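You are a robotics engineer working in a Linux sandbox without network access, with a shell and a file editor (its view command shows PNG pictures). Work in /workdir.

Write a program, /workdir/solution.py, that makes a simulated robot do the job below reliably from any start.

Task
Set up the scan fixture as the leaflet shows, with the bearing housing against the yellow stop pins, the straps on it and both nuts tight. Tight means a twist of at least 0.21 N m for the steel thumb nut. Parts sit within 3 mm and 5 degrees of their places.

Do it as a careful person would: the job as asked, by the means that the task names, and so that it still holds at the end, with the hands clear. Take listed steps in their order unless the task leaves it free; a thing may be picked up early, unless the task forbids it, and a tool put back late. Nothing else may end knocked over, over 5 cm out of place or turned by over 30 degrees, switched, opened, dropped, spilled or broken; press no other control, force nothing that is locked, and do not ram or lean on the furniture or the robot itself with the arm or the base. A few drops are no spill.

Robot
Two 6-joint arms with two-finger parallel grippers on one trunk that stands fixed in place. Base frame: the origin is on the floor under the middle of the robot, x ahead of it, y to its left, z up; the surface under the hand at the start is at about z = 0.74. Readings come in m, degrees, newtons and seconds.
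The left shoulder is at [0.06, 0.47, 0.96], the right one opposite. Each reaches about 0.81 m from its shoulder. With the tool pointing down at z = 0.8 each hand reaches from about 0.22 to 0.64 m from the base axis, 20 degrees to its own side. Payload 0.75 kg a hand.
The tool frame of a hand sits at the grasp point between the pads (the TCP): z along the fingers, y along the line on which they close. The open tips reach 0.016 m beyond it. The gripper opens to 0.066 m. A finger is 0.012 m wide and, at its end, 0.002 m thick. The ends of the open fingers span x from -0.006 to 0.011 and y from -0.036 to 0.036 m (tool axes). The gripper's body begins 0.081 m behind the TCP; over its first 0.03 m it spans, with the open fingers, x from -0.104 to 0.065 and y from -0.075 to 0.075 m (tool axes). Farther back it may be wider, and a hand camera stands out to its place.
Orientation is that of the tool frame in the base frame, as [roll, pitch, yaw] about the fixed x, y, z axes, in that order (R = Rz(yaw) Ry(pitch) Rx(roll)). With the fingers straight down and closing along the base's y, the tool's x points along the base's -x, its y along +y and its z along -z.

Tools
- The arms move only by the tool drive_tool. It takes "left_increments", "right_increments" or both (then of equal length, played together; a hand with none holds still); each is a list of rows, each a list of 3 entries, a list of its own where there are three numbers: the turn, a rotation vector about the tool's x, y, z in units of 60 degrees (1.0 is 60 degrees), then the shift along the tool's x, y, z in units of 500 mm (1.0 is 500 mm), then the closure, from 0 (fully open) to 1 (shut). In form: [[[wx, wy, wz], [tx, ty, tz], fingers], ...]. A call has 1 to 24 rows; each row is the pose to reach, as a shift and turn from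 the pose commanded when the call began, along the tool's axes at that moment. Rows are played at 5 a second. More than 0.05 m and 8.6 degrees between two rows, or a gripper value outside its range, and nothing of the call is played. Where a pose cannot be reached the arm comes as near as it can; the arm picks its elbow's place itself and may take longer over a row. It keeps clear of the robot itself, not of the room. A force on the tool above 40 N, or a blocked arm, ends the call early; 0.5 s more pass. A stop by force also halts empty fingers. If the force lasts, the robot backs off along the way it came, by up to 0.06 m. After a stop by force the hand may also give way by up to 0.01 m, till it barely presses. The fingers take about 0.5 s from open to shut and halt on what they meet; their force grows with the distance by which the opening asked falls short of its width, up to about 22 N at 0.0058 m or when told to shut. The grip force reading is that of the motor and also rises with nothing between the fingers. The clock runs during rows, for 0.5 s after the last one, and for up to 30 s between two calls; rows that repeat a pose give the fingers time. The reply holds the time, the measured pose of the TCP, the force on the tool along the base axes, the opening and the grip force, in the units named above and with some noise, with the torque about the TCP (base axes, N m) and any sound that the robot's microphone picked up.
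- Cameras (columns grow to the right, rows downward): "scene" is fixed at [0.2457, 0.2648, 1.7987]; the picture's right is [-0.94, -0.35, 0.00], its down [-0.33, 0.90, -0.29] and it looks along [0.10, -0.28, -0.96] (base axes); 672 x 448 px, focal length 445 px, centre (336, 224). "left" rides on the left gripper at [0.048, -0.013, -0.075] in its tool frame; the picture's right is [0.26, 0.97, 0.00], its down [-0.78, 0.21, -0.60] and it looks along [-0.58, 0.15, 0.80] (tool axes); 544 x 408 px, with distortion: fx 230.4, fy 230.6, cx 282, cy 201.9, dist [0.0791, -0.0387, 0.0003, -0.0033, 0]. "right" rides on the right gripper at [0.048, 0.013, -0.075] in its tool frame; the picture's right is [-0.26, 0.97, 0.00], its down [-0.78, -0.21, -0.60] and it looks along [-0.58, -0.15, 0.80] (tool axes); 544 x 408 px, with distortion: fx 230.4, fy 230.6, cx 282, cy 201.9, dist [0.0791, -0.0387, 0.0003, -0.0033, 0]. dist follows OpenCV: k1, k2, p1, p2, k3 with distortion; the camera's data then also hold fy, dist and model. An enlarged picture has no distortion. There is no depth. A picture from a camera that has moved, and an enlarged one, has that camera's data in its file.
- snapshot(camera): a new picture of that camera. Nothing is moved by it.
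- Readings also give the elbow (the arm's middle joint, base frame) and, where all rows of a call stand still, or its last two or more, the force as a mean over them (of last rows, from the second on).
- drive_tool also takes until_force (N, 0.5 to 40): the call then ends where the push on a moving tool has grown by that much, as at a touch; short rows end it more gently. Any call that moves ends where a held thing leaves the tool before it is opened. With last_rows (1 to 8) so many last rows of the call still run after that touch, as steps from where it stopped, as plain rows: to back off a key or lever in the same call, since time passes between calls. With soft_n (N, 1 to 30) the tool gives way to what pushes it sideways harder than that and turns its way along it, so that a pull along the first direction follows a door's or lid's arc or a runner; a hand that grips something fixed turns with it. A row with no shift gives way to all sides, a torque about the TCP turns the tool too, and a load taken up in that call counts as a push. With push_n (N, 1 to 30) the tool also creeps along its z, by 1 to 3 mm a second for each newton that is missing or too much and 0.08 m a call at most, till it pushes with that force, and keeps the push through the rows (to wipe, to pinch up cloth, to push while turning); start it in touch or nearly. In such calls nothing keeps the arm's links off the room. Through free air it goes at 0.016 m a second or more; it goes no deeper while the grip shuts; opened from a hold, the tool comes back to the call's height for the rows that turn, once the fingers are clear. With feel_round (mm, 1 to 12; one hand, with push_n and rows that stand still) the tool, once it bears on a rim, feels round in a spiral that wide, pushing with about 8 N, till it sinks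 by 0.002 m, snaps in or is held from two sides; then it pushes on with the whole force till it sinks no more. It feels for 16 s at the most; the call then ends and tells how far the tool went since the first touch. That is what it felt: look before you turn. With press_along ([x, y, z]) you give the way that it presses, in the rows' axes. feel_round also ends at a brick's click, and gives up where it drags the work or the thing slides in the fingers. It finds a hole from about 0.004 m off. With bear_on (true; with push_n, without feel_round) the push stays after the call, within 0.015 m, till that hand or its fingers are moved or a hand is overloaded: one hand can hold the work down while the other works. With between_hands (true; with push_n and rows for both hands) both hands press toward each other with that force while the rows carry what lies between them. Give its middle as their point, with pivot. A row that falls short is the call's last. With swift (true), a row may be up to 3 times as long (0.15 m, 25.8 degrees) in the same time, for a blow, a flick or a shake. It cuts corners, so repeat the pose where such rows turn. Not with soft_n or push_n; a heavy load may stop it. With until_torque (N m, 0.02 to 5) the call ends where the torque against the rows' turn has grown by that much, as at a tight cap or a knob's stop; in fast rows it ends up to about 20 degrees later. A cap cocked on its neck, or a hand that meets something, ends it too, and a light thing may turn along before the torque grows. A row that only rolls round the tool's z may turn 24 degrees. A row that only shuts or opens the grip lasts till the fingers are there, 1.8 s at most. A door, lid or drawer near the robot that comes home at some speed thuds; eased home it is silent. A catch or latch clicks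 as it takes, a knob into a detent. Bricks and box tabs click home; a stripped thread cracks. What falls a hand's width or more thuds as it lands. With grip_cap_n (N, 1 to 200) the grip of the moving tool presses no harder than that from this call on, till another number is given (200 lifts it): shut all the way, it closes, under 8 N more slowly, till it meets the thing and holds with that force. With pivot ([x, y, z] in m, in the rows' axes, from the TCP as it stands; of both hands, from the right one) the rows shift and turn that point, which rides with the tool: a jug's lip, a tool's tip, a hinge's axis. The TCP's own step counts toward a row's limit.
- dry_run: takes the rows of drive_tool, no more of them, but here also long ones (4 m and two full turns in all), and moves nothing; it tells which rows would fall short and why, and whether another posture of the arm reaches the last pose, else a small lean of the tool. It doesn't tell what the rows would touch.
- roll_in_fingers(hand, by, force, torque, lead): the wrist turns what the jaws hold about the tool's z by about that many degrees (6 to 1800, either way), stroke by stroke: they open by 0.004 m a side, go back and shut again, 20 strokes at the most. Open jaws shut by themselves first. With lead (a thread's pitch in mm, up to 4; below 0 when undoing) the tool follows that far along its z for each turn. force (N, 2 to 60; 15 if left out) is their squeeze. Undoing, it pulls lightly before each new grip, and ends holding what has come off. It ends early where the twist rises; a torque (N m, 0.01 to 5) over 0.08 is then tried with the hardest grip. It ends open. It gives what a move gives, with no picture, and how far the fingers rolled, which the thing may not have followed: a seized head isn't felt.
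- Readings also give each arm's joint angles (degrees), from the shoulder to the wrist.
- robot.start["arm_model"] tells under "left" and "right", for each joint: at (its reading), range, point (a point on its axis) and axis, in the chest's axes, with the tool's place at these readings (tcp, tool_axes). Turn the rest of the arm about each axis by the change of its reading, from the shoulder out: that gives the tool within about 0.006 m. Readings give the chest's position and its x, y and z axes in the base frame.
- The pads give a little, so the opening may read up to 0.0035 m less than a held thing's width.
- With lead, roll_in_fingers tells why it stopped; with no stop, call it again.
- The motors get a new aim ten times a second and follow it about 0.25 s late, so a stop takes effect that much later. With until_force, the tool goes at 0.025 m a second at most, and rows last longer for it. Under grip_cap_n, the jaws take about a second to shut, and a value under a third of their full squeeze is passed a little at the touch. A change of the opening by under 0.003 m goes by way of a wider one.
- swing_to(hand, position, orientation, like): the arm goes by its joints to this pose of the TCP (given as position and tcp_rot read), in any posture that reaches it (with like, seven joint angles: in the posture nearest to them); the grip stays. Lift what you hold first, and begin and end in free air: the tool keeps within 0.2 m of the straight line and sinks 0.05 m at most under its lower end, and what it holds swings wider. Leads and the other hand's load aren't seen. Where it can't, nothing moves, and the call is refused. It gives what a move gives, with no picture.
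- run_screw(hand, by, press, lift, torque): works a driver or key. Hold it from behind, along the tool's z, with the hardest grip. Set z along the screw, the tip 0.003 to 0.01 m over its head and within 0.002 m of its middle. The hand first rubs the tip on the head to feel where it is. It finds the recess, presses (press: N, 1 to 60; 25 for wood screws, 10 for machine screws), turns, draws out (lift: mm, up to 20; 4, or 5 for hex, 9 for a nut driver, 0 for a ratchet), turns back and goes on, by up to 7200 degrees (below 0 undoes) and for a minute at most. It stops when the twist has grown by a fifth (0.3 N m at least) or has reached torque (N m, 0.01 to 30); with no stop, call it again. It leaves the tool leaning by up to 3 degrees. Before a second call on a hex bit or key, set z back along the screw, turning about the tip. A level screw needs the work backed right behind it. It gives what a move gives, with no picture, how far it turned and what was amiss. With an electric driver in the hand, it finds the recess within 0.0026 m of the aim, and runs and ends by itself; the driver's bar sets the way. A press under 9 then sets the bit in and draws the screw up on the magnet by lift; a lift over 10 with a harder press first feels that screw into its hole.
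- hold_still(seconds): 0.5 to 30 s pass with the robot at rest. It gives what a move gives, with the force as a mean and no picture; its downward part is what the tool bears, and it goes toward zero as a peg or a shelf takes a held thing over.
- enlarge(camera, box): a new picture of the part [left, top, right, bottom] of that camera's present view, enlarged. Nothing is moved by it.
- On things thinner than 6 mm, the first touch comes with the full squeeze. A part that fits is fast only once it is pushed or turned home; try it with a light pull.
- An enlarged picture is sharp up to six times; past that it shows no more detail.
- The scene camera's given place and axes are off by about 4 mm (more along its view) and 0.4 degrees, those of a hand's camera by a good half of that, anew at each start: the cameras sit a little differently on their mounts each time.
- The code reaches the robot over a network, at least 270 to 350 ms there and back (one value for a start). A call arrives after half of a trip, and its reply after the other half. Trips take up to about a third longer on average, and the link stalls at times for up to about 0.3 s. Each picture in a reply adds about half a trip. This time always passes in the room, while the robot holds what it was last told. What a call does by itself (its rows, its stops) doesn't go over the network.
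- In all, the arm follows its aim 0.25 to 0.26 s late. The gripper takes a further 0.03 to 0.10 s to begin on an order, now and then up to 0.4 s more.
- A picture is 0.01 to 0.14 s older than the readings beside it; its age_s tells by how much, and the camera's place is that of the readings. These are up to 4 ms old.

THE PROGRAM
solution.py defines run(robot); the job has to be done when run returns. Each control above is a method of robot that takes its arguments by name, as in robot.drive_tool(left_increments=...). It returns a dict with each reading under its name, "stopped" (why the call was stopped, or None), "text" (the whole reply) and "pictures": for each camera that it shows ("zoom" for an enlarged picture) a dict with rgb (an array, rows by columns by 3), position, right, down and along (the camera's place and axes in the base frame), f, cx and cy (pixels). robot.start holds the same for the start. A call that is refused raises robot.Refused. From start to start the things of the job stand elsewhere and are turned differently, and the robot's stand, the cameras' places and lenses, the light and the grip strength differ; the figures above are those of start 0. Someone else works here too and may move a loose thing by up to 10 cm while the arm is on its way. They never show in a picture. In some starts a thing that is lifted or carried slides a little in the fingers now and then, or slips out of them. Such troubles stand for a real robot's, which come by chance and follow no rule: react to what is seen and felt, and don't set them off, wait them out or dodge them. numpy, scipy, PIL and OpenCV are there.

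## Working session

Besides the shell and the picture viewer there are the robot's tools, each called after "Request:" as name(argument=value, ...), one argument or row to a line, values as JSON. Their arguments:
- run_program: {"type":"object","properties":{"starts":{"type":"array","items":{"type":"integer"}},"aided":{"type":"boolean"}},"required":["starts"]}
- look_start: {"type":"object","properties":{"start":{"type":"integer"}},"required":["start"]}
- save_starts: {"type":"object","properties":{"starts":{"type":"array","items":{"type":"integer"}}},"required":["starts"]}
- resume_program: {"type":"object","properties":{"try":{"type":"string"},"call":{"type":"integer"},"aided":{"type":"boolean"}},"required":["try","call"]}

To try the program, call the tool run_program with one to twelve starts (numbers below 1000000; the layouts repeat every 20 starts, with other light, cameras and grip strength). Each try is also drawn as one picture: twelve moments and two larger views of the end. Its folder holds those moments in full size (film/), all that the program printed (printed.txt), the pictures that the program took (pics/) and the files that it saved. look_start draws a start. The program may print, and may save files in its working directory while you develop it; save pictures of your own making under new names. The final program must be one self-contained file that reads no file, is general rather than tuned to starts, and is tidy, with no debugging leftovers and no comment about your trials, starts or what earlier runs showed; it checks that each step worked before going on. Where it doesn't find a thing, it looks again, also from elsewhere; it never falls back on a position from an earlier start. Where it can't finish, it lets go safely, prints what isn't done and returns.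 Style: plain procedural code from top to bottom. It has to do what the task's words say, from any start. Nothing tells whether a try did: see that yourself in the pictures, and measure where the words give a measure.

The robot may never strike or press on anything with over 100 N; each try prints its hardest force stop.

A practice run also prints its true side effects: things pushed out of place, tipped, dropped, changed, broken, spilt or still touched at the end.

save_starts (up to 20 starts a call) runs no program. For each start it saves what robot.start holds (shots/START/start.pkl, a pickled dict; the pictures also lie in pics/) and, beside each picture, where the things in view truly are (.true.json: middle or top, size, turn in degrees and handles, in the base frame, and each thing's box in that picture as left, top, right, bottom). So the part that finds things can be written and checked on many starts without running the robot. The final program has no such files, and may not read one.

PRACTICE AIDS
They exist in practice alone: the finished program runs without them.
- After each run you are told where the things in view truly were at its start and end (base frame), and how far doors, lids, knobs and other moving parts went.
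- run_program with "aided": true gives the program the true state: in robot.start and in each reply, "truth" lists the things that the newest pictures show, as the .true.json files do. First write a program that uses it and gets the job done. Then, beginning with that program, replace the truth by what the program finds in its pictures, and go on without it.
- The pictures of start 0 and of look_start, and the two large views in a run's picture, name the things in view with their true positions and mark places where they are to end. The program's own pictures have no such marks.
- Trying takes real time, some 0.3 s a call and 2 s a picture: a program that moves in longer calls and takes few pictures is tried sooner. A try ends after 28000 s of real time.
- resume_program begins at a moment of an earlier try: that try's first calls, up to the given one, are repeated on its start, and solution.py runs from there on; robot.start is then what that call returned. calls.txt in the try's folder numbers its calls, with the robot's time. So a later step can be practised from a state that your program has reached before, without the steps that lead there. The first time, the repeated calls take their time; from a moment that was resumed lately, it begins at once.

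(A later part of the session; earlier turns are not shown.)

```bash
cd /workdir; sed -n 1,330p dev/act.py
```

```text
# ---------------------------------------------------------------- going about and looking

CALIBRATION_VIEWS = ((0.44, 0.12, 0.92, 0, 0), (0.50, 0.12, 0.89, -25, 3), (0.54, 0.03, 0.89, 0, 32),
                     (0.60, 0.12, 0.89, -10, 28), (0.42, 0.03, 0.88, 40, 10), (0.45, 0.28, 0.90, -30, 10))
SURVEY_SPOTS = {'left': ((0.40, 0.21), (0.50, 0.27), (0.62, 0.28), (0.40, 0.34), (0.46, 0.12), (0.55, 0.42), (0.32, 0.1)),
                'right': ((0.38, -0.26), (0.50, -0.26), (0.62, -0.24), (0.57, -0.40), (0.66, -0.14), (0.70, -0.34),
                          (0.43, -0.42), (0.44, -0.14), (0.30, -0.33), (0.34, -0.05))}
SUPPLIES = {'left': ('standoff', 'button', 'housing'), 'right': ('post', 'pin', 'sleeve', 'strap', 'nut')}


def nearest_hand(place):
    return 'left' if place[1] >= 0 else 'right'


def held_pose(hand):
    place, axes = tool_pose(hand)
    return place + axes @ S[hand]['grip'][0], axes @ S[hand]['grip'][1]


def note_grip(hand, pose):
    place, axes = tool_pose(hand)
    S[hand]['grip'] = (pose[0] - place) @ axes, axes.T @ pose[1]
    S[hand]['held']['pose'] = pose


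def above_all(hand, pose):
    """The pose, raised until the hand and what it holds clear everything on the table."""
    points = gripper_points(FULL_OPENING)
    if S[hand]['held']:
        points = np.vstack([points, body_of(dict(S[hand]['held'], pose=S[hand]['grip']))])
    return raised(pose, max(CLEAR_HEIGHT + S['headroom'] - pose[0][2] - (points @ pose[1].T)[:, 2].min(), 0))


def fly(hand, pose, opening=None):
    """Takes the hand up, across and down to a pose."""
    arm = S[hand]
    for _ in range(3):
        if not arm['synced']:
            move(hand, above_all(hand, tool_pose(hand)))
            synchronise(hand)
        if opening is not None and abs(arm['opening'] - opening) > 0.002 and tool_pose(hand)[0][2] < CLEAR_HEIGHT:
            move(hand, above_all(hand, tool_pose(hand)))
        legs = (above_all(hand, tool_pose(hand)), 0.02), (above_all(hand, pose), 0.04), (pose, 0.015)
        if not follow(hand, way(hand, *legs), None if opening is None else 1 - opening / FULL_OPENING, learn=0.3):
            return
    raise Trouble('the %s arm is blocked' % hand)


def go_home(hand):
    if not S[hand]['home']:
        fly(hand, (np.array([0.3, 0.42 * SIDE[hand], 1.0]), tool_axes(0, 0)))
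        S[hand]['home'] = True


def travel(hand, pose, opening=None):
    """Takes the hand to a pose over the table, with the other hand out of the way."""
    go_home(OTHER[hand])
    S[hand]['home'] = False
    fly(hand, pose, opening)


def calibrate_fingers(hand):
    fits = []
    for x, y, turn in ((0.3, 0.42, 0), (0.3, 0.42, -0.7), (0.3, 0.3, 0.5), (0.36, 0.42, 1.2)):
        fly(hand, (np.array([x, y * SIDE[hand], 1.0]), tool_axes(turn * SIDE[hand], 0)), FULL_OPENING)
        fits.append(find_fingers(photograph(hand, [130, 80, 430, 305])))
        trace('fingers', hand, round(fits[-1][0], 2), (S[hand]['mount'][0] - fits[-1][1][0]) * 1000)
        if fits[-1][0] > 0.52:
            break
    S[hand]['seen_mount'] = max(fits, key=lambda fit: fit[0])[1]
    S[hand]['home'] = len(fits) < 3


def calibrate(hand):
    side = SIDE[hand]
    for x, y, z, turn, lean in CALIBRATION_VIEWS * 2:
        place = np.array([x, y * side, z])
        travel(hand, (place, tool_axes(bearing(hand, place) + np.radians(turn) * side, np.radians(lean))))
        learn_from_plate(photograph(hand), rough=True)
        if len(S[hand]['views']) == len(CALIBRATION_VIEWS):
            return
    if len(S[hand]['views']) < 3:
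        raise Trouble('the %s camera does not find the hole plate' % hand)


def face(hand, spot, turn, least_lean, distance):
    """Turns the hand's camera to a spot, from this far off and with the hand turned so far from its bearing."""
    offset, axes = S[hand]['mount']
    ray = axes @ unit(np.array([0, -0.4, 1]))
    for share, lean in itertools.product((1, 0.6, 0.3), np.radians(np.arange(least_lean, 45, 2))):
        tool = tool_axes(bearing(hand, spot) + turn * share, lean)
        pose = above_all(hand, (spot - tool @ (offset + ray * distance), tool))
        if strain(joints_for(hand, *pose)) < 0.7:
            break
    travel(hand, pose, FULL_OPENING)


def views_of(hand, points, margin):
    """Enlarged pictures of these points from three sides."""
    pictures = []
    for turn, lean in ((-1.0, 12), (1.0, 12), (0, -12)):
        face(hand, points.mean(0), turn * SIDE[hand], lean, 0.19)
        pictures.append(close_up(hand, points, margin))
    return pictures


def look_over(hand, spot, kinds, turn=0.0):
    """Looks down on a spot of the table and takes stock of these kinds of part round it."""
    spot = np.r_[spot[:2], RACK]
    face(hand, spot, turn, -12, 0.26)
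    for box in ([0, 0, 300, 225], [244, 0, 544, 225], [130, 110, 430, 335]):
        picture = photograph(hand, box)
        for kind in kinds:
            if kind != 'housing':
                take_stock(picture, kind, spot)
    if 'housing' in kinds:
        take_stock(photograph(hand), 'housing', spot)


def survey(hand, kinds, turns=(0, 0.5, -0.5)):
    """Looks over one side of the table until all parts of these kinds are found."""
    for turn, spot in itertools.product(turns, SURVEY_SPOTS[hand]):
        if any(missing(kind) for kind in kinds):
            look_over(hand, spot, kinds, turn)


def search(kind, spots):
    """Looks round these spots for a part that may lie in any pose."""
    best, height = dict(match=0.0), RACK + 0.05 * (kind == 'housing')
    for count, spot in enumerate(np.clip(spots, [0.28, -0.55, height], [0.7, 0.55, height])):
        pictures = views_of(nearest_hand(spot), spot[None], 0.14 if kind == 'housing' else 0.08)
        part = find_fallen(pictures, kind, spot, 0.075)
        trace('search', kind, spot * 1000, part['pose'][0] * 1000, round(part['match'], 2))
        if part['match'] > 0.33:
            body = body_of(part)
            part = find_fallen(views_of(nearest_hand(body.mean(0)), body, 0.025), kind, body.mean(0), 0.02)
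            trace('   closer', part['pose'][0] * 1000, part['pose'][1][:, 2], round(part['match'], 2), truth_of(None, kind))
            best = max(best, part, key=lambda fit: fit['match'])
        if best['match'] > (max(0.57 - 0.015 * count, 0.48) if count + 1 < len(spots) else 0.42):
            return S['things'].append(best)


def find_again(kind):
    """Looks for a part of this kind that is not where it was: where it seems to be, then in widening rings."""
    place, S['lost'], known = S['lost_at'], False, set(map(id, loose(kind)))
    look_over(nearest_hand(place), place, [kind])
    hints = [part for part in loose(kind) if id(part) not in known]
    for part in hints:
        forget(part)
    search(kind, [part['pose'][0] for part in hints] + [place, *(place + circle(6) * 0.12), *(place + circle(12) * 0.23)])
    for hand in sorted(SIDE, key=lambda hand: hand != nearest_hand(place)):
        survey(hand, [kind], (0,))


def lose(part):
    S.update(lost=True, lost_at=part['pose'][0], headroom=0.025 * (part['kind'] == 'housing'))
    forget(part)


# ---------------------------------------------------------------- taking parts

def settle(hand, pose, across, height, tries):
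    """Corrects the tool's place until it is within these distances, across and in height. Returns what is left."""
    miss = tool_pose(hand)[0] - pose[0]
    for _ in range(tries):
        trace('   miss', miss * 1000)
        if np.hypot(*miss[:2]) < across and abs(miss[2]) < height:
            break
        move(hand, pose, 0.004, learn=0.3)
        miss = tool_pose(hand)[0] - pose[0]
    return miss


def shut_on(hand, kind):
    """Shuts the jaws. Returns whether they stand as they do with such a part between them."""
    send(hand, [S[hand]['aim']], 1.0)
    trace('   shut', round(S[hand]['opening'] * 1000, 1))
    return -0.005 < S[hand]['opening'] - 2 * SHAPES[kind]['radius'] < 0.004


def release(hand, kind):
    """Lets go without a jerk and lifts the hand straight off."""
    pose = tool_pose(hand)
    S[hand].update(held=None, load=0.0)
    if kind == 'housing':
        set_opening(hand, opening_for(kind))
    else:
        follow(hand, [S[hand]['q']], 1 - opening_for(kind) / FULL_OPENING, rest=3)
    move(hand, raised(pose, 0.04), 0.008)


def hover(hand, part, axes):
    pose = grip_pose(part['kind'], part['pose'], axes)
    travel(hand, raised(pose, max(body_of(part)[:, 2].max() + 0.028 - pose[0][2], 0.035)), opening_for(part['kind']))


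def grasp(hand, part, axes):
    """Goes down on the part and grips it. Returns whether it is between the fingers."""
    kind, pose = part['kind'], grip_pose(part['kind'], part['pose'], axes)
    follow(hand, way(hand, (raised(pose, 0.02), 0.01), (pose, 0.005)), learn=0.3)
    if settle(hand, pose, 0.0018, 0.0011, 4)[2] > 0.004 or not shut_on(hand, kind):
        trace('   no grip', (tool_pose(hand)[0] - pose[0]) * 1000)
        S['failed_grips'].append(pose)
        release(hand, kind)
        return False
    S[hand].update(held=part, load=0.4 * (kind == 'housing'))
    place, axes = tool_pose(hand)
    note_grip(hand, (part['pose'][0] - axes[:, 1] * ((part['pose'][0] - place) @ axes[:, 1]), part['pose'][1]))
    return True


def take(hand, part, axes):
    """Looks at the part from close by, grips it and lifts it free. Returns whether that has worked."""
    kind, (place, turned) = part['kind'], part['pose']
    hover(hand, part, axes)
    found = confirm(close_up(hand, body_of(part), 0.012), part, 0.008)
    if not found and np.linalg.norm(place - S['doubted']) > 0.004:
        trace('not there', kind)
        S['doubted'] = place
        lose(part)
        return False
    part.update(found or {})
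    trace('take', hand, kind, 'lean %.0f' % np.degrees(np.arccos(-axes[2, 2])), 'at', place * 1000, 'moved', (part['pose'][0] - place) * 1000, round(part['match'], 2))
    if not grasp(hand, part, part['pose'][1] @ turned.T @ axes):
        if not found or part.get('fallen'):
            lose(part)
        return False
    move(hand, raised(tool_pose(hand), rise_for(kind, part['pose']) + 0.012), 0.005)
    return True


def nudge(part):
    """Pushes a part that cannot be gripped as it lies over or into the open, with the shut fingertips."""
    hand, pose, stroke = plan_nudge(part)
    trace('nudge', hand, pose[0] * 1000, stroke * 1000)
    travel(hand, raised(pose, 0.035), 0.0)
    move(hand, raised(pose, 0.012), 0.005, learn=0.3)
    settle(hand, raised(pose, 0.012), 0.0015, 0.0015, 3)
    follow(hand, way(hand, (pose, 0.002), ((pose[0] + stroke, pose[1]), 0.003)))
    move(hand, raised(tool_pose(hand), 0.04), 0.008)
    part['pose'] = part['pose'][0] + stroke, part['pose'][1]


def look_at_held(hand, floor=0.0):
    """Measures how the part sits in the fingers."""
    part = S[hand]['held']
    part['pose'] = held_pose(hand)
    picture = close_up(hand, body_of(part), 0.012)
    place, axes = tool_pose(hand)
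    pivot, level = place + axes[:, 2] * GRIPS[part['kind']][2], about_z(heading_of(axes))
    boxy = SHAPES[part['kind']]['box'] is not None
    found = dict(part, match=0.4)
    for slide, tilt, swivel in ((0.002, 0.04, 0.06), (0.004, 0.1, 0.3), (0.012, 0.12, 0.15), (0.008, 0.5, 0.3)):
        spread = [slide, 0.0015, slide, 0.01, tilt, swivel if boxy else 0.003]
        fitted = locate([picture], part, spread, floor, level, pivot)
        trace('   in hand', (fitted['pose'][0] - part['pose'][0]) @ level * 1000, np.degrees(rotvec(fitted['pose'][1] @ part['pose'][1].T) @ level), round(fitted['match'], 2))
        if fitted['match'] > found['match'] + 0.04:
            found = fitted
        if found['match'] > 0.7:
            break
    note_grip(hand, found['pose'])


# ---------------------------------------------------------------- setting parts

def tool_for(hand, pose, like):
    """The tool pose that gives the held part this pose; for a round part, the one with axes most like the given."""
    offset, axes = S[hand]['grip']
    tool = pose[1] @ axes.T
    if SHAPES[S[hand]['held']['kind']]['box'] is None:
        tool = Rotation.align_vectors(pose[1][:, 2], like @ axes[:, 2])[0].as_matrix() @ like
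    return pose[0] - tool @ offset, tool


def offsets(kind, pose, seat):
    """How far a pose is from a seat: across, in height, and in angle."""
    angle = np.arccos(np.clip(pose[1][:, 2] @ seat[1][:, 2], -1, 1))
    if SHAPES[kind]['box'] is not None:
        angle = max(angle, abs(wrap(yaw_of(pose) - yaw_of(seat), np.pi / 2 if kind == 'housing' else 2 * np.pi)))
    return np.array([np.linalg.norm((pose[0] - seat[0])[:2]), pose[0][2] - seat[0][2], angle])


def sits(part, seat):
    return part['match'] > 0.5 and (offsets(part['kind'], part['pose'], seat) < [0.003, 0.0025, np.radians(3.2)]).all()


def thread(hand, seat, like, shift):
    """Feeds the held part into its hole or over its stud. Returns whether it has gone in."""
    entry = raised(seat, rise_for(S[hand]['held']['kind'], seat))
    pose = tool_for(hand, (entry[0] + shift, entry[1]), like)
    move(hand, raised(pose, 0.004), 0.003, learn=0.3)
    settle(hand, raised(pose, 0.004), 0.0009, 0.003, 2)
    move(hand, raised(pose, -0.003), 0.0012, force=-2 * UP)
    trace('   fed', (held_pose(hand)[0] - entry[0]) * 1000, S['reply'][hand + '_ft_force'])
    return held_pose(hand)[0][2] - entry[0][2] < -0.0025


def press_home(hand, seat, like, forces):
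    """Pushes the held part down on its seat, harder if it does not get there."""
    for force in forces:
        move(hand, raised(tool_for(hand, seat, like), -0.0005), 0.004, force=-force * UP)
        trace('   pressed', (held_pose(hand)[0] - seat[0]) * 1000, S['reply'][hand + '_ft_force'])
        if held_pose(hand)[0][2] - seat[0][2] < 0.0015:
            return


def insert(hand, seat, like):
    """Puts the held part into its hole or over its stud, and sees that it is there before it is let go."""
    kind = S[hand]['held']['kind']
    rise = rise_for(kind, seat)
    shifts = [np.zeros(3)] * 3 + list(circle(6)[[0, 3, 1, 4, 2, 5]] * 0.0012) + list(circle(4) * 0.0022)
    for attempt, shift in enumerate(shifts):
        if thread(hand, seat, like, shift):
            if kind != 'nut':
                press_home(hand, seat, like, (5, 10))
            look_at_held(hand, seat[0][2])
            trace('   held off', offsets(kind, held_pose(hand), seat) * [1000, 1000, 57.3])
            if (offsets(kind, held_pose(hand), seat) < [0.004, max(rise - 0.003, 0.004), 0.2]).all():
                return level_out(hand, seat, like)
        elif attempt % 3 != 1:
            continue
        move(hand, tool_for(hand, raised(seat, rise + 0.006), like), 0.003)
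        look_at_held(hand)
    raise Stuck('the %s does not go in' % kind)


def level_out(hand, seat, like):
    """Corrects what is left of the turn and the height of a part that is on its seat and still held."""
```

```bash
cd /workdir; sed -n 331,640p dev/act.py; cat dev/main.py dev/e12.py dev/trace.py dev/off.py
```

```text
    kind = S[hand]['held']['kind']
    for _ in range(3):
        _, height, angle = offsets(kind, held_pose(hand), seat)
        if kind == 'nut' or (height < 0.002 and (kind != 'strap' or angle < np.radians(2))):
            return
        move(hand, tool_for(hand, raised(seat, 0.003), like), 0.003)
        press_home(hand, seat, like, (5, 10))
        look_at_held(hand, seat[0][2])


def inspect(hand, part, pose):
    """Measures a part that was let go in this pose, from more sides if it doesn't seem to be there."""
    kind = part['kind']
    part['pose'] = pose
    rise = rise_for(kind, pose)
    swivel = 1e-6 if SHAPES[kind]['box'] is None and stands(pose) else 0.15
    spread = [0.0015, 0.0015, 0.004, 0.04, 0.04, swivel] if rise else [0.006, 0.006, 0.0005, 1e-6, 1e-6, swivel]
    found = locate([close_up(hand, body_of(part), 0.008)], part, spread, floor_under(kind, pose))
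    trace('   sits', (found['pose'][0] - pose[0]) * 1000, np.degrees(rotvec(found['pose'][1] @ pose[1].T)), round(found['match'], 2))
    if not (sits(found, pose) if rise else found['match'] > 0.6):
        pictures = views_of(hand, body_of(part), 0.015)
        spread = [0.002, 0.002, 0.004, 0.08, 0.08, 2 * swivel] if rise else [0.008, 0.008, 0.003, 0.2, 0.2, 2 * swivel]
        found = max((locate(pictures, dict(part, pose=raised(pose, height)), spread, floor_under(kind, pose), instead=part)
                     for height in np.arange(0, rise + 0.001, 0.006)), key=lambda fit: fit['match'])
        trace('   SITS AGAIN', (found['pose'][0] - pose[0]) * 1000, np.degrees(rotvec(found['pose'][1] @ pose[1].T)), round(found['match'], 2))
    part.update(found, pose=pose if rise and sits(found, pose) else found['pose'])
    if found['match'] < 0.5:
        lose(part)


def set_down(hand, end, like):
    """Carries the held part to its end, puts it there and looks at the result."""
    part = S[hand]['held']
    kind, rise = part['kind'], rise_for(part['kind'], end)
    if kind == 'housing':
        return set_housing(hand, end)
    gripped = S[hand]['grip'][1]
    travel(hand, tool_for(hand, raised(end, rise + 0.018), like))
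    learn_from_plate(photograph(hand))
    look_at_held(hand)
    if np.linalg.norm(rotvec(S[hand]['grip'][1] @ gripped.T)) > 0.2:
        like = cheapest_grip(hand, part, end, S[hand]['grip'][1].T)[1]
        if like is None:
            raise Stuck('the %s has turned in the fingers' % kind)
        travel(hand, tool_for(hand, raised(end, rise + 0.018), like))
    if rise:
        insert(hand, end, like)
    else:
        press_home(hand, end, like, (1.5, 3))
    release(hand, kind)
    inspect(hand, part, end)


def lay_down(hand):
    """Lays the held part on the freest spot of the table as it is held, and lets go of it."""
    part, (place, axes) = S[hand]['held'], tool_pose(hand)
    spots = [part['origin']] if part['kind'] == 'housing' else np.insert(TABLE_SPOTS, 2, TABLE, axis=1)
    spot = max(spots, key=lambda spot: room_round(spot[None], part, TABLE))
    axes = about_z(bearing(hand, spot) - bearing(hand, place)) @ axes
    body = body_of(dict(part, pose=S[hand]['grip'])) @ axes.T
    lowest = min(body[:, 2].min(), (gripper_points(FULL_OPENING) @ axes.T)[:, 2].min() - 0.002)
    pose = np.r_[spot[:2] - body.mean(0)[:2], TABLE - lowest], axes
    try:
        travel(hand, raised(pose, 0.02))
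        move(hand, pose, 0.003)
    except Dropped:
        pass
    part['pose'] = held_pose(hand)
    release(hand, part['kind'])
    lose(part)


# ---------------------------------------------------------------- the housing

def pin_gaps(pose):
    """How far the housing's flange in this pose is from each stop pin; below zero it leans on the pin."""
    pins = (np.array([hole(*cell) for cell in PIN_CELLS]) - pose[0]) @ pose[1]
    return np.abs(pins[:, :2]).max(1) - SHAPES['housing']['box'][1, 0] - SHAPES['pin']['radius']


def against_pins(pose, play, lean):
    return -lean < pin_gaps(pose).min() and pin_gaps(pose).max() < play


def lower_housing(hand, seat):
    """Sets the held housing down against the pins, anew until the readings show it there; dragging would tip the rests."""
    aim, level = np.zeros(3), held_pose(hand)[0][2]
    for attempt in range(16):
        pose = tool_for(hand, upright(np.r_[seat[0][:2] + aim[:2], level], yaw_of(seat) + aim[2]), None)
        legs = (raised(tool_pose(hand), 0.005), 0.002), (raised(pose, 0.005), 0.002), (raised(pose, -0.001), 0.0015)
        follow(hand, way(hand, *legs), force=-4 * UP)
        held = held_pose(hand)
        trace('   hop', (held[0] - seat[0]) * 1000, round(np.degrees(yaw_of(held) - yaw_of(seat)), 2), pin_gaps(held) * 1000, S['reply'][hand + '_ft_force'])
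        if held[0][2] > level + 0.004:
            aim[:2] -= 0.002
        elif against_pins(held, -0.0001 + 0.00005 * attempt, 0.0012 + 0.00005 * attempt):
            break
        else:
            aim -= 0.5 * np.r_[(held[0] - seat[0])[:2], wrap(yaw_of(held) - yaw_of(seat))]
        aim = np.clip(aim, [-0.006, -0.006, -0.04], [0.003, 0.003, 0.04])
    return held


def measure_housing(hand, part):
    """Fits the housing to pictures from above, each placed by the plate's marks round it."""
    pictures = []
    for turn in (-0.5, 0.5):
        face(hand, part['pose'][0] + [0.02, 0.02, 0], turn, -12, 0.22)
        pictures.append(photograph(hand))
        learn_from_plate(pictures[-1])
    part.update(locate(pictures, part, [0.004, 0.004, 0.0003, 1e-6, 1e-6, 0.05], part['pose'][0][2]))
    trace('   housing', part['pose'][0] * 1000, round(np.degrees(yaw_of(part['pose'])), 2), pin_gaps(part['pose']) * 1000, round(part['match'], 2), truth_of(hand, 'housing'))


def land_housing(hand, seat):
    """Lowers the held housing on the buttons, a little short of the pins."""
    short = seat[0] - [0.006, 0.006, 0], seat[1]
    for _ in range(4):
        travel(hand, tool_for(hand, raised(short, 0.04), None))
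        look_at_held(hand)
        move(hand, tool_for(hand, raised(short, 0.025), None), 0.005, learn=0.3)
        move(hand, tool_for(hand, short, None), 0.003, force=-2 * UP)
        look_at_held(hand)
        trace('   down', (held_pose(hand)[0] - short[0]) * 1000, offsets('housing', held_pose(hand), short)[2] * 57.3)
        if (offsets('housing', held_pose(hand), short) < [0.01, 0.004, 0.07]).all():
            return
    raise Stuck('the housing does not come down on the buttons')


def set_housing(hand, seat):
    """Puts the held housing on the buttons and against the pins, and sets it again until the pictures show it there."""
    part = S[hand]['held']
    land_housing(hand, seat)
    axes, error = tool_pose(hand)[1], np.zeros(6)
    for attempt in range(9):
        believed = lower_housing(hand, seat)
        release(hand, 'housing')
        part['pose'] = upright(np.r_[believed[0][:2], seat[0][2]], yaw_of(believed))
        measure_housing(hand, part)
        if part['match'] < 0.5:
            return lose(part)
        if against_pins(part['pose'], 0.0007 + 0.0001 * attempt, 0.002 + 0.0001 * attempt):
            return part.update(state='set')
        error += 0.4 * pose_gap(part['pose'], believed) * [1, 1, 0, 0, 0, 1]
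        hover(hand, part, axes)
        if not grasp(hand, part, axes):
            return
        look_at_held(hand)
        note_grip(hand, shifted(upright(held_pose(hand)[0], yaw_of(held_pose(hand))), error))
    raise Trouble('the housing does not come to lie against the pins')


# ---------------------------------------------------------------- the nuts

NUT_GRIP = 0.0235
NUT_OPENING = 0.042
STROKE = 2.6
EDGE_GRIP = 0.0045
TIGHT = 0.40


def roll_to(hand, angle, rest=0, **options):
    """Turns the wrist alone until its joint's aim is this angle."""
    return send(hand, [np.r_[S[hand]['aim'][:5], angle]] * (1 + rest), **options)


def twist(hand):
    """The torque with which the hand turns clockwise."""
    return S['reply'][hand + '_wrist_torque'][2]


def nut_pose(hand, seat, angle, aside=0.0):
    """The tool pose on the nut with the wrist's joint at this angle; the hand leans a little if the reach needs it."""
    for lean in np.radians(np.arange(6)):
        axes = tool_axes(bearing(hand, seat[0]), lean) @ about_z(-SIDE[hand] * angle)
        pose = seat[0] + UP * (NUT_GRIP - 0.012) - axes @ [-aside, 0, 0.012], axes
        if strain(joints_for(hand, *pose)) < 0.65:
            break
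    return pose


def grip_nut(hand, seat, angle, aside=0.0):
    """Turns the open hand over the nut and grips it, with its axis on the stud or so far aside along the pads."""
    pose = nut_pose(hand, seat, angle, aside)
    move(hand, raised(tool_pose(hand), max(pose[0][2] + 0.022 - tool_pose(hand)[0][2], 0)), 0.01)
    synchronise(hand)
    roll_to(hand, joints_for(hand, *pose)[5])
    follow(hand, way(hand, (raised(pose, 0.02), 0.005), (pose, 0.005)), learn=0.3)
    settle(hand, pose, 0.0012, 0.0015, 5)
    return shut_on(hand, 'nut')


def run_down(hand, seat):
    """Turns the nut stroke by stroke until it resists. Returns whether it was between the fingers."""
    clockwise = -SIDE[hand]
    for _ in range(14):
        if not grip_nut(hand, seat, -clockwise * STROKE):
            return False
        resists = roll_to(hand, clockwise * STROKE, until_torque=0.12) or twist(hand) > 0.22
        trace('   stroke', round(np.degrees(S[hand]['q'][5])), twist(hand), S[hand]['opening'], (tool_pose(hand)[0] - seat[0]) * 1000)
        set_opening(hand, NUT_OPENING)
        if resists:
            break
    return True


def pinch_up(hand, seat):
    """Twists the nut with the pads' edges in its knurl, which holds more than their faces. Returns the most torque."""
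    twists = [0.0]
    if grip_nut(hand, seat, 0, EDGE_GRIP):
        while len(twists) < 8 and twists[-1] < TIGHT + 0.05 and S[hand]['opening'] > 0.0245:
            roll_to(hand, S[hand]['aim'][5] - SIDE[hand] * np.radians(4), 1)
            twists.append(twist(hand))
    trace('   bite', np.array(twists), (seat[0] - tool_pose(hand)[0]) @ tool_pose(hand)[1] * 1000, S['reply'][hand + '_ft_force'], truth_of(hand, 'nut', seat[0]))
    set_opening(hand, NUT_OPENING)
    return max(twists)


def tighten(nut):
    """Screws a nut that sits on its stud down, until it has twice borne the torque of a tight nut."""
    hand, seat = nearest_hand(nut['pose'][0]), raised(nut['pose'], -NUT_TRAVEL)
    travel(hand, raised(nut_pose(hand, seat, 0), 0.03), NUT_OPENING)
    torques = [0.0]
    while len(torques) < 12 and sum(torque >= TIGHT for torque in torques) < 2:
        if max(torques[-2:]) < 0.2 and not run_down(hand, seat) and len(torques) > 3:
            break
        torques.append(pinch_up(hand, seat))
    release(hand, 'nut')
    inspect(hand, nut, seat)
    if max(torques) < TIGHT - 0.07 or nut['pose'][0][2] > seat[0][2] + 0.004:
        raise Trouble('the nut does not screw down tight')
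    strap = next(thing for thing in S['things'] if thing['kind'] == 'strap' and nearest_hand(thing['pose'][0]) == hand)
    seat = strap['pose']
    inspect(hand, strap, seat)
    trace('   strap', np.degrees(offsets('strap', strap['pose'], seat)[2]), truth_of(hand, 'strap', seat[0] + seat[1][:, 0] * 0.019))
    if offsets('strap', strap['pose'], seat)[2] > np.radians(5.5):
        raise Trouble('the strap has turned under its nut')


# ---------------------------------------------------------------- the job

def carry(part, hand, take_axes, put_axes, end):
    """Takes a part to its end. If it slips out or cannot be seated, it is left to be looked for."""
    part.setdefault('origin', part['pose'][0])
    try:
        if take(hand, part, take_axes):
            set_down(hand, end, put_axes)
    except Dropped as drop:
        trace('DROPPED', drop, held_pose(hand)[0] * 1000)
        part['pose'] = held_pose(hand)
        release(hand, part['kind'])
        if part['kind'] != 'housing' and np.linalg.norm((part['pose'][0] - end[0])[:2]) < 0.01:
            inspect(hand, part, end)
        else:
            lose(part)
        checkpoint((part['kind'], 'dropped'))
    except Stuck as stuck:
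        trace('STUCK', stuck)
        lay_down(hand)


def fit(kind, seat):
    """Brings a part of this kind to its seat, and returns it."""
    for _ in range(20):
        if S['lost'] or not loose(kind):
            find_again(kind)
        parts = [part for part in loose(kind) if part.get('fallen')] or loose(kind)
        if not parts:
            raise Trouble('a %s cannot be found' % kind)
        if kind == 'housing':
            yaw = yaw_of(parts[0]['pose'])
            seat = upright(seat[0], yaw - wrap(yaw, np.pi / 2))
        route = plan_route(parts, seat)
        if not route:
            if parts[0].get('fallen'):
                nudge(parts[0])
            lose(parts[0])
            continue
        part = route[0]
        carry(*route)
        if part['state'] == 'set' or (part['pose'] is seat and sits(part, seat)):
            part['state'], S['headroom'] = 'set', 0.0
            return part
    raise Trouble('the %s could not be set' % kind)


def prepare():
    """Calibrates both arms and notes where the parts are."""
    note_fixed_things()
    for hand in SIDE:
        calibrate_fingers(hand)
    for hand in SIDE:
        calibrate(hand)
        survey(hand, SUPPLIES[hand])
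        note_rack(SUPPLIES[hand][:2])
        for part in [part for kind in SUPPLIES[hand][2:] for part in loose(kind)]:
            if block_gaps(part['pose'][0][None] + UP * 0.002).min() < 0.001:
                forget(part)
        survey(hand, SUPPLIES[hand][2:])


def withdraw():
    """Lays down what the hands still hold and takes them clear of the work."""
    for hand in sorted(SIDE, key=lambda hand: S[hand]['home']):
        if S[hand]['held']:
            lay_down(hand)
        go_home(hand)


def run(robot):
    begin(robot)
    steps = seats()
    try:
        prepare()
        while steps:
            part = fit(*steps[0])
            if part['kind'] == 'nut':
                tighten(part)
            steps.pop(0)
    except (Trouble, robot.Refused) as trouble:
        print('Stopped: %s.' % trouble)
        print('Not done: %s.' % ', '.join('%s at (%.2f, %.2f)' % (kind, *seat[0][:2]) for kind, seat in steps))
    try:
        withdraw()
    except (Trouble, robot.Refused) as trouble:
        print('Not done: taking the hands clear (%s).' % trouble)
START = int(os.getcwd().split('start')[-1]) if 'start' in os.getcwd() else 0
RNG = np.random.default_rng(START)
CHANCE = {'housing': 0.4, 'strap': 1.0, 'nut': 1.0, 'post': 0.5}
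CAMPAIGN = 2000 <= START < 3000
class Late(Exception): pass
_set_down, _send, _trace_picture = set_down, send, trace_picture
def trace_picture(p, reply):
    if S.get('tag') in CHANCE or not CAMPAIGN: _trace_picture(p, reply)
    else: S['last_truth'] = {'truth': reply.get('truth', [])}
def send(*a, **k):
    if S['reply']['t'] > (4300 if CAMPAIGN else 3000): raise Late()
    return _send(*a, **k)
def set_down(hand, end, like):
    part = S[hand]['held']; kind = part['kind']
    if S.get('inject') and RNG.random() < 0.75:
        S['inject'] = False
        pose = tool_for(hand, raised(end, rise_for(kind, end) + 0.018), like)
        path = way(hand, (above_all(hand, tool_pose(hand)), 0.02), (above_all(hand, pose), 0.04))
        k = 2 + int(RNG.random() ** 1.5 * max(len(path) - 3, 1))
        follow(hand, path[:k])
        S[hand].update(held=None)
        follow(hand, path[k:k + 2] or path[-1:], 1 - opening_for(kind) / FULL_OPENING)
        raise Dropped('INJECTED ' + kind)
    return _set_down(hand, end, like)
def main(robot):
    begin(robot)
    trace('start', os.getcwd())
    prepare()
    skip = set()
    for index, (kind, seat) in enumerate(seats()):
        if kind in skip: continue
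        try:
            S['tag'] = kind
            S['inject'] = CAMPAIGN and RNG.random() < CHANCE.get(kind, 0)
            checkpoint((index, kind))
            part = fit(kind, seat)
            if kind == 'nut' and not CAMPAIGN:
                checkpoint((index, 'tighten'))
                tighten(part)
        except Trouble as t:
            trace('TROUBLE', t); print('TROUBLE', t)
            if not CAMPAIGN: break
            skip |= {kind} | ({'strap', 'nut'} if kind in ('housing', 'strap') else set())
            S['lost'] = False
            for h in SIDE:
                if S[h]['held']: lay_down(h); S['lost'] = False
    withdraw()

import pickle, copy, os, time
T0 = time.time()
LOG, CALLS, CKPT = [], [], []
np.set_printoptions(precision=2, suppress=True, linewidth=200)
TRACE = open('trace.txt', 'w')
def trace(*a):
    print('%6.1f' % S['reply']['t'], *a, file=TRACE, flush=True)
def trace_picture(p, reply):
    S['last_truth'] = {'truth': reply.get('truth', [])}
    LOG.append({k: v for k, v in p.items() if k not in ('image', 'hidden')})
    LOG[-1]['t'] = S['reply']['t']; LOG[-1]['truth'] = reply.get('truth'); LOG[-1]['tag'] = S.get('tag')
    if p['camera'] in SIDE: LOG[-1]['arm'] = {k: S[p['camera']].get(k) for k in ('errors', 'mount', 'seen_mount', 'grip')}; LOG[-1]['held'] = [i for i, t in enumerate(S['things']) if t is S[p['camera']]['held']]
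    LOG[-1]['things'] = [dict(t) for t in S['things']]; LOG[-1]['blocks'] = list(S['blocks'])
def trace_call(h):
    r = S['reply']; CALLS.append(dict(t=r['t'], hand=h, aim=S[h]['aim'], q=S[h]['q'], force=r[h + '_ft_force'], torque=r[h + '_wrist_torque'], load=S[h]['load'], bias=S[h]['bias'], opening=S[h]['opening']))
    for line in r['text'].split('\n'):
        if 'sound' in line.lower() or 'heard' in line.lower(): trace('SOUND', line)
class Counted:
    def __init__(self, robot): self.robot, self.n, self.start, self.Refused = robot, 0, robot.start, robot.Refused
    def __getattr__(self, name):
        def call(**k):
            self.n += 1
            return getattr(self.robot, name)(**k)
        return call
def checkpoint(label):
    state = copy.deepcopy({k: v for k, v in S.items() if k not in ('robot', 'reply')})
    CKPT.append(dict(label=label, n=S['robot'].n, t=S['reply']['t'], state=state, reply={k: v for k, v in S['reply'].items() if k not in ('pictures', 'truth')}))
    trace('== checkpoint', len(CKPT) - 1, label, 'call', S['robot'].n)
def restore(robot, run, index):
    c = pickle.load(open('/workdir/runs/%s/ckpt.pkl' % run, 'rb'))[index]
    S.clear(); S.update(c['state'], robot=robot, reply=c['reply']); robot.n = c['n']
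    return c['label']
def run(robot):
    try: main(Counted(robot))
    except Exception:
        import traceback; traceback.print_exc(file=TRACE); print('EXCEPTION')
    finally:
        trace('wall', time.time() - T0, 'cpu', time.process_time())
        for name, data in (('calls', CALLS), ('log', LOG), ('ckpt', CKPT)): pickle.dump(data, open(name + '.pkl', 'wb'))
NAMES = {'housing': 'housing', 'nut': 'nut', 'strap': 'strap', 'sleeve': 'sleeve', 'pin': 'stop pin', 'post': 'post', 'standoff': 'standoff', 'button': 'button'}
def truth_of(camera, kind, near=None):
    if 'truth' not in S['robot'].start: return ''
    r = S['robot'].snapshot(camera=camera) if near is not None else S['last_truth']
    return [(t['centre'], t['yaw'], t.get('tilt')) for t in r.get('truth', []) if NAMES[kind] in t['name'] and (near is None or np.linalg.norm(np.subtract(t['centre'], near)[:2]) < 0.012)]
import sys, time, json, glob; sys.path.insert(0,'/workdir/dev')
from an import *
for f in ('core','plate','shapes','find','plan','fallen'): exec(open(f'/workdir/dev/{f}.py').read())
def trace(*a): print(*a)
def use(p):
    if p['camera'] in SIDE: S[p['camera']]=dict(p['arm'],load=0,held=p['things'][p['held'][0]] if p.get('held') else None)
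    S.setdefault('things',[])
    return prepared(p)
def overlay(p,parts,im=None,col=(255,0,255)):
    im=bgr(p,1.1) if im is None else im
    for t in parts:
        pts,n,_=seen_edges(p,t,t.get('floor',0),[])
        for u in project(p,pts): cv2.circle(im,tuple(int(np.clip(x,-999,9999)*16) for x in u),8,col,-1,cv2.LINE_AA,4)
    return im
def flip(im): return im[::-1,::-1].copy()
```

```bash
cd /workdir; cat dev/tv.sh; cat dev/an.py; cat dev/final.py; cat dev/plate.py
```

```text
#!/bin/sh
# tv.sh run from to
awk -v a="$2" -v b="$3" '$1+0>=a && $1+0<=b' /workdir/runs/$1/trace.txt | grep -v "  miss \| plate \|  shut " | cut -c1-${4:-170}
import sys, pickle, numpy as np, cv2
sys.path.insert(0,'/workdir')
from tile import tile
np.set_printoptions(precision=2,suppress=True,linewidth=190)
def load(run):
    L=pickle.load(open(f'/workdir/runs/{run}/log.pkl','rb'))
    for p in L: p['image']=cv2.GaussianBlur(p['rgb'].astype(np.float32),(0,0),0.7)
    return L
def bgr(p,gain=1.0): return np.clip(p['rgb'][:,:,::-1]*gain,0,255).astype('u1').copy()
"""Builds the trace-free solution.py."""
import re, subprocess, sys
text = ''.join(open('/workdir/dev/%s.py' % f).read() for f in 'core plate shapes find plan fallen act main'.split())
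lines = [l for l in text.split('\n') if not re.search(r'\b(trace|trace_picture|trace_call|checkpoint|truth_of)\(', l)]
text = re.sub(r'\n{4,}', '\n\n\n', '\n'.join(lines)).replace('Refused as refusal:', 'Refused:').replace('Dropped as drop:', 'Dropped:').replace('Stuck as stuck:', 'Stuck:').rstrip() + '\n'
out = sys.argv[1] if len(sys.argv) > 1 else '/workdir/solution.py'
open(out, 'w').write(text)
compile(text, out, 'exec')
subprocess.run([sys.executable, '-m', 'pyflakes', out], stderr=subprocess.DEVNULL)
print(len(text.split('\n')), 'lines; longest', max(map(len, text.split('\n'))))

# ---------------------------------------------------------------- pictures

HAND_PICTURE = np.array([544.0, 408.0])


def given_pose(picture):
    u, _, v = np.linalg.svd(np.stack([picture['right'], picture['down'], picture['along']], 1))
    return np.array(picture['position'], float), u @ v


def project(picture, points, pose=None):
    place, axes = picture['pose'] if pose is None else pose
    local = (points - place) @ axes
    depth = np.maximum(local[..., 2], 1e-3)
    x, y = local[..., 0] / depth, local[..., 1] / depth
    if picture.get('dist') is not None:
        k1, k2, p1, p2, k3 = picture['dist']
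        r2 = np.minimum(x * x + y * y, 2.6)
        grow = 1 + r2 * (k1 + r2 * (k2 + r2 * k3))
        x, y = (x * grow + 2 * p1 * x * y + p2 * (r2 + 2 * x * x), y * grow + 2 * p2 * x * y + p1 * (r2 + 2 * y * y))
    return np.stack([picture['cx'] - 0.5 + picture['f'] * x,
                     picture['cy'] - 0.5 + picture.get('fy', picture['f']) * y], -1)


def sample(image, pixels, outside=np.nan):
    """Values of a float image at an array of pixels."""
    grid = np.clip(pixels.reshape(-1, pixels.shape[-2], 2), -9, 9000).astype(np.float32)
    values = cv2.remap(image, grid[..., 0], grid[..., 1], cv2.INTER_LINEAR,
                       borderMode=cv2.BORDER_CONSTANT, borderValue=(outside,) * 4)
    return values.reshape(pixels.shape[:-1] + image.shape[2:])


def level_grid(centre, half, step):
    """Points of a level plane round a centre."""
    x, y = np.meshgrid(np.arange(-half[0], half[0], step), np.arange(-half[1], half[1], step), indexing='ij')
    return centre + np.stack([x, y, 0 * x], -1)


def photograph(camera, box=None):
    robot = S['robot']
    reply = robot.snapshot(camera=camera) if box is None else robot.enlarge(camera=camera, box=box)
    picture = dict(reply['pictures'][camera if box is None else 'zoom'], camera=camera)
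    picture['pose'] = given_pose(picture)
    if camera in SIDE:
        arm = S[camera]
        axes = picture['pose'][1] @ arm['mount'][1].T
        picture['q'] = nominal_joints(camera, picture['pose'][0] - axes @ arm['mount'][0], axes)
        picture['pose'] = camera_pose(camera, picture['q'])
        picture['opening'] = arm['opening']
        if arm['held']:
            arm['held']['pose'] = held_pose(camera)
    trace_picture(picture, reply)
    return prepared(picture)


def close_up(hand, points, margin):
    """An enlarged picture round these points."""
    pose = camera_pose(hand, S[hand]['q'])
    pixels, size = project(S[hand]['lens'], points, pose), HAND_PICTURE
    border = 1.2 * margin * S[hand]['lens']['f'] / np.linalg.norm(points.mean(0) - pose[0])
    half = size / 2 * np.clip(((np.ptp(pixels, axis=0) + 2 * border) / size).max(), 1 / 6, 0.8)
    middle = np.clip((pixels.min(0) + pixels.max(0)) / 2, half, size - half)
    return photograph(hand, [*(middle - half).tolist(), *(middle + half).tolist()])


def prepared(picture):
    picture['image'] = cv2.GaussianBlur(picture['rgb'].astype(np.float32), (0, 0), 0.7)
    picture['bright'] = np.percentile(picture['image'].mean(2), 90)
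    picture['edges'] = np.sqrt(picture['image'] + 4)
    picture['fingers'] = mask_fingers(picture) if picture['camera'] in SIDE else np.zeros(picture['rgb'].shape[:2], bool)
    if picture['camera'] not in SIDE or not S[picture['camera']]['held']:
        picture['edges'][picture['fingers']] = np.nan
    return picture


# ---------------------------------------------------------------- the plate

TABLE = 0.74
RACK = 0.761
PLATE = np.array([0.56, 0.0, 0.756])
PITCH = 0.04
RINGS = {(-2, 3): 'white', (2, 3): 'white', (-2, -3): 'white', (2, -3): 'white', (2, 1): 'yellow', (2, -1): 'yellow',
         (1, 2): 'yellow', (1, 0): 'red', (-1, 1): 'red', (-1, -1): 'red'}
GRID = [(row, column) for row in range(-2, 3) for column in range(-3, 4)]
HOLES = PLATE + PITCH * np.c_[GRID, np.zeros(len(GRID))]
HOLE_MARKS = np.array([RINGS.get(cell, 'plain') for cell in GRID])
HOLE_RADIUS, RING_INNER, RING_OUTER = 0.0043, 0.0096, 0.0129


def circle(count):
    angles = np.linspace(0, 2 * np.pi, count, endpoint=False)
    return np.stack([np.cos(angles), np.sin(angles), 0 * angles], 1)


def disc(half, radius):
    y, x = np.mgrid[-half:half + 1, -half:half + 1]
    return np.clip(radius + 0.5 - np.hypot(x, y), 0, 1).astype(np.float32)


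def shifted(pose, change):
    return pose[0] + change[:3], rot(change[3:6]) @ pose[1]


def plate_marks(picture):
    """Rings and holes that the picture shows, as places in the plate's plane and their kinds."""
    grid = level_grid(PLATE, (0.17, 0.21), 0.001)
    top = sample(picture['image'], project(picture, grid), 0)
    light = np.log(top.max(2) + 12)
    band = disc(16, 12.3) - disc(16, 10.2) > 0.5
    places, kinds = [], []
    for template, least in ((disc(16, 13) - disc(16, 9.5) - 0.6 * disc(16, 4.3), 0.55), (-disc(9, 4.3), 0.7)):
        size = len(template)
        match = cv2.matchTemplate(light, template, cv2.TM_CCOEFF_NORMED)
        for i, j in np.argwhere((match > least) & (match >= cv2.dilate(match, np.ones((15, 15))))):
            place = grid[i + size // 2, j + size // 2]
            if light[i:i + size, j:j + size].std() < 0.05 or any(np.linalg.norm(place - p) < 0.012 for p in places):
                continue
            kind = 'plain'
            if size == len(band):
                red, green, blue = np.median(top[i:i + size, j:j + size][band], 0) + 1
                kind = 'white' if blue > 0.7 * red else 'yellow' if green > 0.55 * red else 'red'
            places.append(place)
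            kinds.append(kind)
    return np.array(places), np.array(kinds)


def match_plate(picture):
    """A rough camera pose from the plate's marks, for a camera that may be off by several degrees."""
    places, kinds = plate_marks(picture)
    if len(places) < 5:
        return None
    eye = picture['pose'][0]
    rays = unit(places - eye)
    unlike = np.where((kinds[:, None] == HOLE_MARKS) | (kinds[:, None] == 'plain'), 0, 1)
    weight = np.where(kinds == 'plain', 1, 2.5)

    def landing(change):
        way, start = rays @ rot(change[3:]).T, eye + change[:3]
        return start + way * ((PLATE[2] - start[2]) / np.minimum(way[:, 2], -0.02))[:, None]

    def gaps(change):
        return np.linalg.norm(landing(change)[:, None] - HOLES, axis=2) + unlike

    def merit(change, width):
        return weight @ np.exp(-(gaps(change).min(1) / width) ** 2)

    tries = []
    for i, j in np.argwhere((kinds[:, None] == HOLE_MARKS) & (kinds[:, None] != 'plain')):
        towards = unit(HOLES[j] - eye)
        swing = np.cross(rays[i], towards)
        if np.linalg.norm(swing) > 0.25:
            continue
        change = max((np.r_[0, 0, 0, rotvec(rot(towards * roll) @ rot(swing))]
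                      for roll in np.radians(np.arange(-10.5, 11, 1.5))), key=lambda c: merit(c, 0.008))
        for limit in (0.012, 0.008, 0.004):
            gap = gaps(change)
            near, partner = gap.min(1) < limit, HOLES[gap.argmin(1)]
            change = least_squares(
                lambda c: np.r_[(landing(c) - partner)[near, :2].ravel() / 0.001, c[:3] / 0.01, c[3:] / 0.08],
                change, loss='soft_l1', max_nfev=8).x
        tries.append((merit(change, 0.003), change))
    best = max(tries, key=lambda t: t[0], default=(0, None))
    return shifted(picture['pose'], best[1]) if best[0] > 8 else None


def fit_plate(picture, pose):
    """Fits the camera pose to the edges of the rings and holes. Returns the pose and its root information."""
    around = circle(24)
    rims = [(hole, kind) for hole, mark in zip(HOLES, HOLE_MARKS) for kind in range(1 if mark == 'plain' else 3)]
    kind = np.repeat([k for _, k in rims], len(around))
    outward = np.tile(around, (len(rims), 1))
    centres = np.repeat([hole for hole, _ in rims], len(around), 0)
    radius = np.array([HOLE_RADIUS, RING_INNER, RING_OUTER])
    sign = np.array([1, 1, -1])[kind]
    light = np.where(picture['fingers'], np.nan, picture['image'].max(2))
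    open_to_view = ~np.any([blocked(centres + outward * (radius[kind][:, None] + margin), pose[0], S['things'])
                            for margin in (-0.0015, 0.0015)], 0)
    steps = np.linspace(-1, 1, 17)
    change = np.zeros(9)

    def rim_pixels(c, push=0.0):
        return project(picture, centres + outward * (radius + c[6:])[kind][:, None] + push, shifted(pose, c))

    for reach in (0.002, 0.0012, 0.001):
        pixels = rim_pixels(change)
        normal = unit(rim_pixels(change, np.cross(UP, outward) * 1e-4) - pixels)[:, ::-1] * [1, -1]
        span = (normal * (rim_pixels(change, outward * reach) - pixels)).sum(1)
        across = normal * (np.sign(span) * np.maximum(np.abs(span), 1.5))[:, None]
        profile = sample(light, pixels[:, None] + across[:, None] * steps[:, None])
        slope = np.nan_to_num((profile[:, 2:] - profile[:, :-2]) * sign[:, None])
        contrast = np.nan_to_num(sign * (profile[:, -2:].mean(1) - profile[:, :2].mean(1)) / (profile.mean(1) + 10))
        good = (slope.argmax(1) % 14 > 0) & (contrast > 0.2) & open_to_view
        if good.sum() < 60:
            return None
        peak = np.maximum(slope - 0.5 * slope.max(1, keepdims=True), 0) + 1e-9
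        edges = pixels + across * (peak @ steps[1:-1] / peak.sum(1))[:, None]
        fit = least_squares(
            lambda c: np.r_[((rim_pixels(c) - edges) * normal).sum(1)[good], c[:3] / 0.02, c[3:6] / 0.05, c[6:] / 0.002],
            change, loss='cauchy', f_scale=0.3, x_scale=np.repeat([0.001, 0.01, 0.001], 3), max_nfev=12)
        change = fit.x
    if (np.abs(fit.fun) < 0.5).sum() < max(80, 0.5 * good.sum()):
        return None
    spread = np.linalg.inv(fit.jac.T @ fit.jac)[:6, :6] * 0.5 ** 2 + np.diag(np.repeat([0.0002, 0.0005], 3) ** 2)
    return shifted(pose, change), np.linalg.cholesky(np.linalg.inv(spread)).T


def pose_gap(first, second):
    return np.r_[first[0] - second[0], cv2.Rodrigues(first[1] @ second[1].T)[0].ravel()]


def learn_from_plate(picture, rough=False):
    """Adds a hand picture of the plate to the arm's calibration, and gives the picture its measured pose."""
    hand, arm = picture['camera'], S[picture['camera']]
    start = match_plate(picture) if rough else picture['pose']
    fit = fit_plate(picture, start) if start else None
    if fit is None:
        return False
    if not rough: trace('plate', hand, pose_gap(fit[0], picture['pose']) * np.repeat([1000, 57.3], 3))
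    view = (picture['q'], gravity_torques(hand, picture['q'])) + fit
    arm['views'] = arm['views'][:6] + arm['views'][6:][-5:] + [view]

    def misses(errors):
        gaps = [weight @ pose_gap(camera_pose(hand, q, errors, torques), pose) for q, torques, pose, weight in arm['views']]
        return np.concatenate(gaps + [gaps[-1], errors / ERROR_PRIOR])

    arm['errors'] = least_squares(misses, arm['errors'], x_scale=ERROR_PRIOR, max_nfev=6).x
    picture['pose'] = fit[0]
    return True
```

```bash
cd /workdir; dev/tv.sh 021_start2010 1536 2000 220; ls runs/021_start2010; ls -la runs/021_start2010/*.pkl runs/021_start2007/*.pkl
```

```text
1536.7    sits [-0.19 -0.1   0.93] [-0.59  0.06 -0.03] 0.86
1536.7 == checkpoint 18 (14, 'nut') call 542
1543.2 take right nut lean 0 at [ 518.71 -223.3   739.99] moved [ 0.8  -0.77 -0.01] 0.66
1555.6 SOUND heard: thud
1555.6 DROPPED INJECTED nut [389.68 -83.69 851.4 ]
1557.5 SOUND heard: thud
1559.7 == checkpoint 19 ('nut', 'dropped') call 552
1576.8 search nut [389.68 -83.69 761.  ] [ 461.33 -123.56  759.98] 0.32
1607.4 search nut [509.68 -83.69 761.  ] [536.84 -34.77 810.54] 0.33
1642.1    closer [530.91 -34.51 820.53] [-0.57  0.57 -0.59] 0.3 []
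1678.1 search nut [449.68  20.24 761.  ] [535.55  31.56 811.32] 0.33
1713.6    closer [554.16  -0.14 812.64] [-1.    0.01 -0.03] 0.35 []
1744.7 search nut [329.68  20.24 761.  ] [240.51 108.65 759.91] 0.0
1781.5 search nut [280.   -83.69 761.  ] [ 336.23 -134.98  764.23] 0.26
1814.2 search nut [ 329.68 -187.61  761.  ] [ 304.75 -265.47  769.39] 0.3
1846.8 search nut [ 449.68 -187.61  761.  ] [ 472.28 -131.14  764.18] 0.23
1880.2 search nut [619.68 -83.69 761.  ] [ 632.51 -112.68  759.43] 0.22
1915.7 search nut [588.87  31.31 761.  ] [537.64  34.85 809.57] 0.29
1945.8 search nut [504.68 115.5  761.  ] [563.65 137.16 768.68] 0.32
1974.3 search nut [389.68 146.31 761.  ] [458.69 127.31 768.57] 0.35
calls.pkl
calls.txt
ckpt.pkl
film
film.png
log.pkl
pics
printed.txt
solution.py
trace.txt
-rw-r--r-- 1 agent agent    250605 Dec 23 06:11 runs/021_start2007/calls.pkl
-rw-r--r-- 1 agent agent    762954 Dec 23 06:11 runs/021_start2007/ckpt.pkl
-rw-r--r-- 1 agent agent 235651283 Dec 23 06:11 runs/021_start2007/log.pkl
-rw-r--r-- 1 agent agent    205346 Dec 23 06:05 runs/021_start2010/calls.pkl
-rw-r--r-- 1 agent agent    731065 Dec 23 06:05 runs/021_start2010/ckpt.pkl
-rw-r--r-- 1 agent agent 247762062 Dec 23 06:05 runs/021_start2010/log.pkl
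```

```bash
cd /workdir; dev/tv.sh 021_start2007 1137 1700 260
```

```text
1137.1    sits [-0.21  0.31  0.28] [-0.1 -0.1 -0. ] 0.73
1137.1 == checkpoint 18 (15, 'nut') call 506
1145.4 take right nut lean 3 at [ 497.43 -325.42  740.  ] moved [-0.03 -1.07 -0.  ] 0.68
1160.8 SOUND heard: thud
1160.8 DROPPED INJECTED nut [ 507.74 -177.54  849.96]
1165.1 == checkpoint 19 ('nut', 'dropped') call 519
1167.1 found nut [ 662.66 -200.74  739.89] 0.66
1182.4 search nut [ 662.36 -200.72  761.  ] [ 721.92 -177.18  760.36] 0.41
1210.7    closer [ 723.04 -203.81  759.27] [-0.77  0.01 -0.64] 0.41 []
1238.9 search nut [ 507.74 -177.54  761.  ] [ 480.12 -121.97  759.19] 0.27
1272.5 search nut [ 627.74 -177.54  761.  ] [ 666.24 -201.32  756.55] 0.56
1304.9    closer [ 666.64 -201.17  756.35] [ 0.03  0.06 -1.  ] 0.53 []
1333.8 search nut [567.74 -73.62 761.  ] [627.1  -78.45 794.85] 0.33
1363.0    closer [625.51 -77.71 801.02] [0.82 0.08 0.57] 0.22 []
1397.8 not there nut
1403.7 found nut [ 663.61 -201.52  739.94] 0.66
1418.6 search nut [ 663.56 -201.6   761.  ] [ 721.8  -148.53  761.27] 0.44
1445.2    closer [ 722.28 -137.71  760.5 ] [-0.73  0.01 -0.68] 0.35 []
1470.6 search nut [ 666.64 -201.17  761.  ] [ 722.27 -164.09  760.15] 0.4
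1499.5    closer [ 722.21 -136.59  761.14] [-0.75  0.01 -0.66] 0.36 []
1524.9 search nut [ 700.   -201.17  761.  ] [ 702.73 -140.16  747.89] 0.47
1554.2    closer [ 723.27 -137.06  759.59] [-0.85  0.01 -0.53] 0.36 []
1579.1 search nut [700.   -97.25 761.  ] [721.39 -40.52 761.8 ] 0.36
1607.5    closer [707.92 -35.3  748.1 ] [ 0.81 -0.22  0.54] 0.36 []
1637.3 search nut [606.64 -97.25 761.  ] [ 640.46 -117.34  756.44] 0.22
1665.5 search nut [ 546.64 -201.17  761.  ] [ 581.17 -143.72  767.99] 0.26
1698.1 search nut [ 606.64 -305.09  761.  ] [ 652.78 -212.15  759.74] 0.17
```

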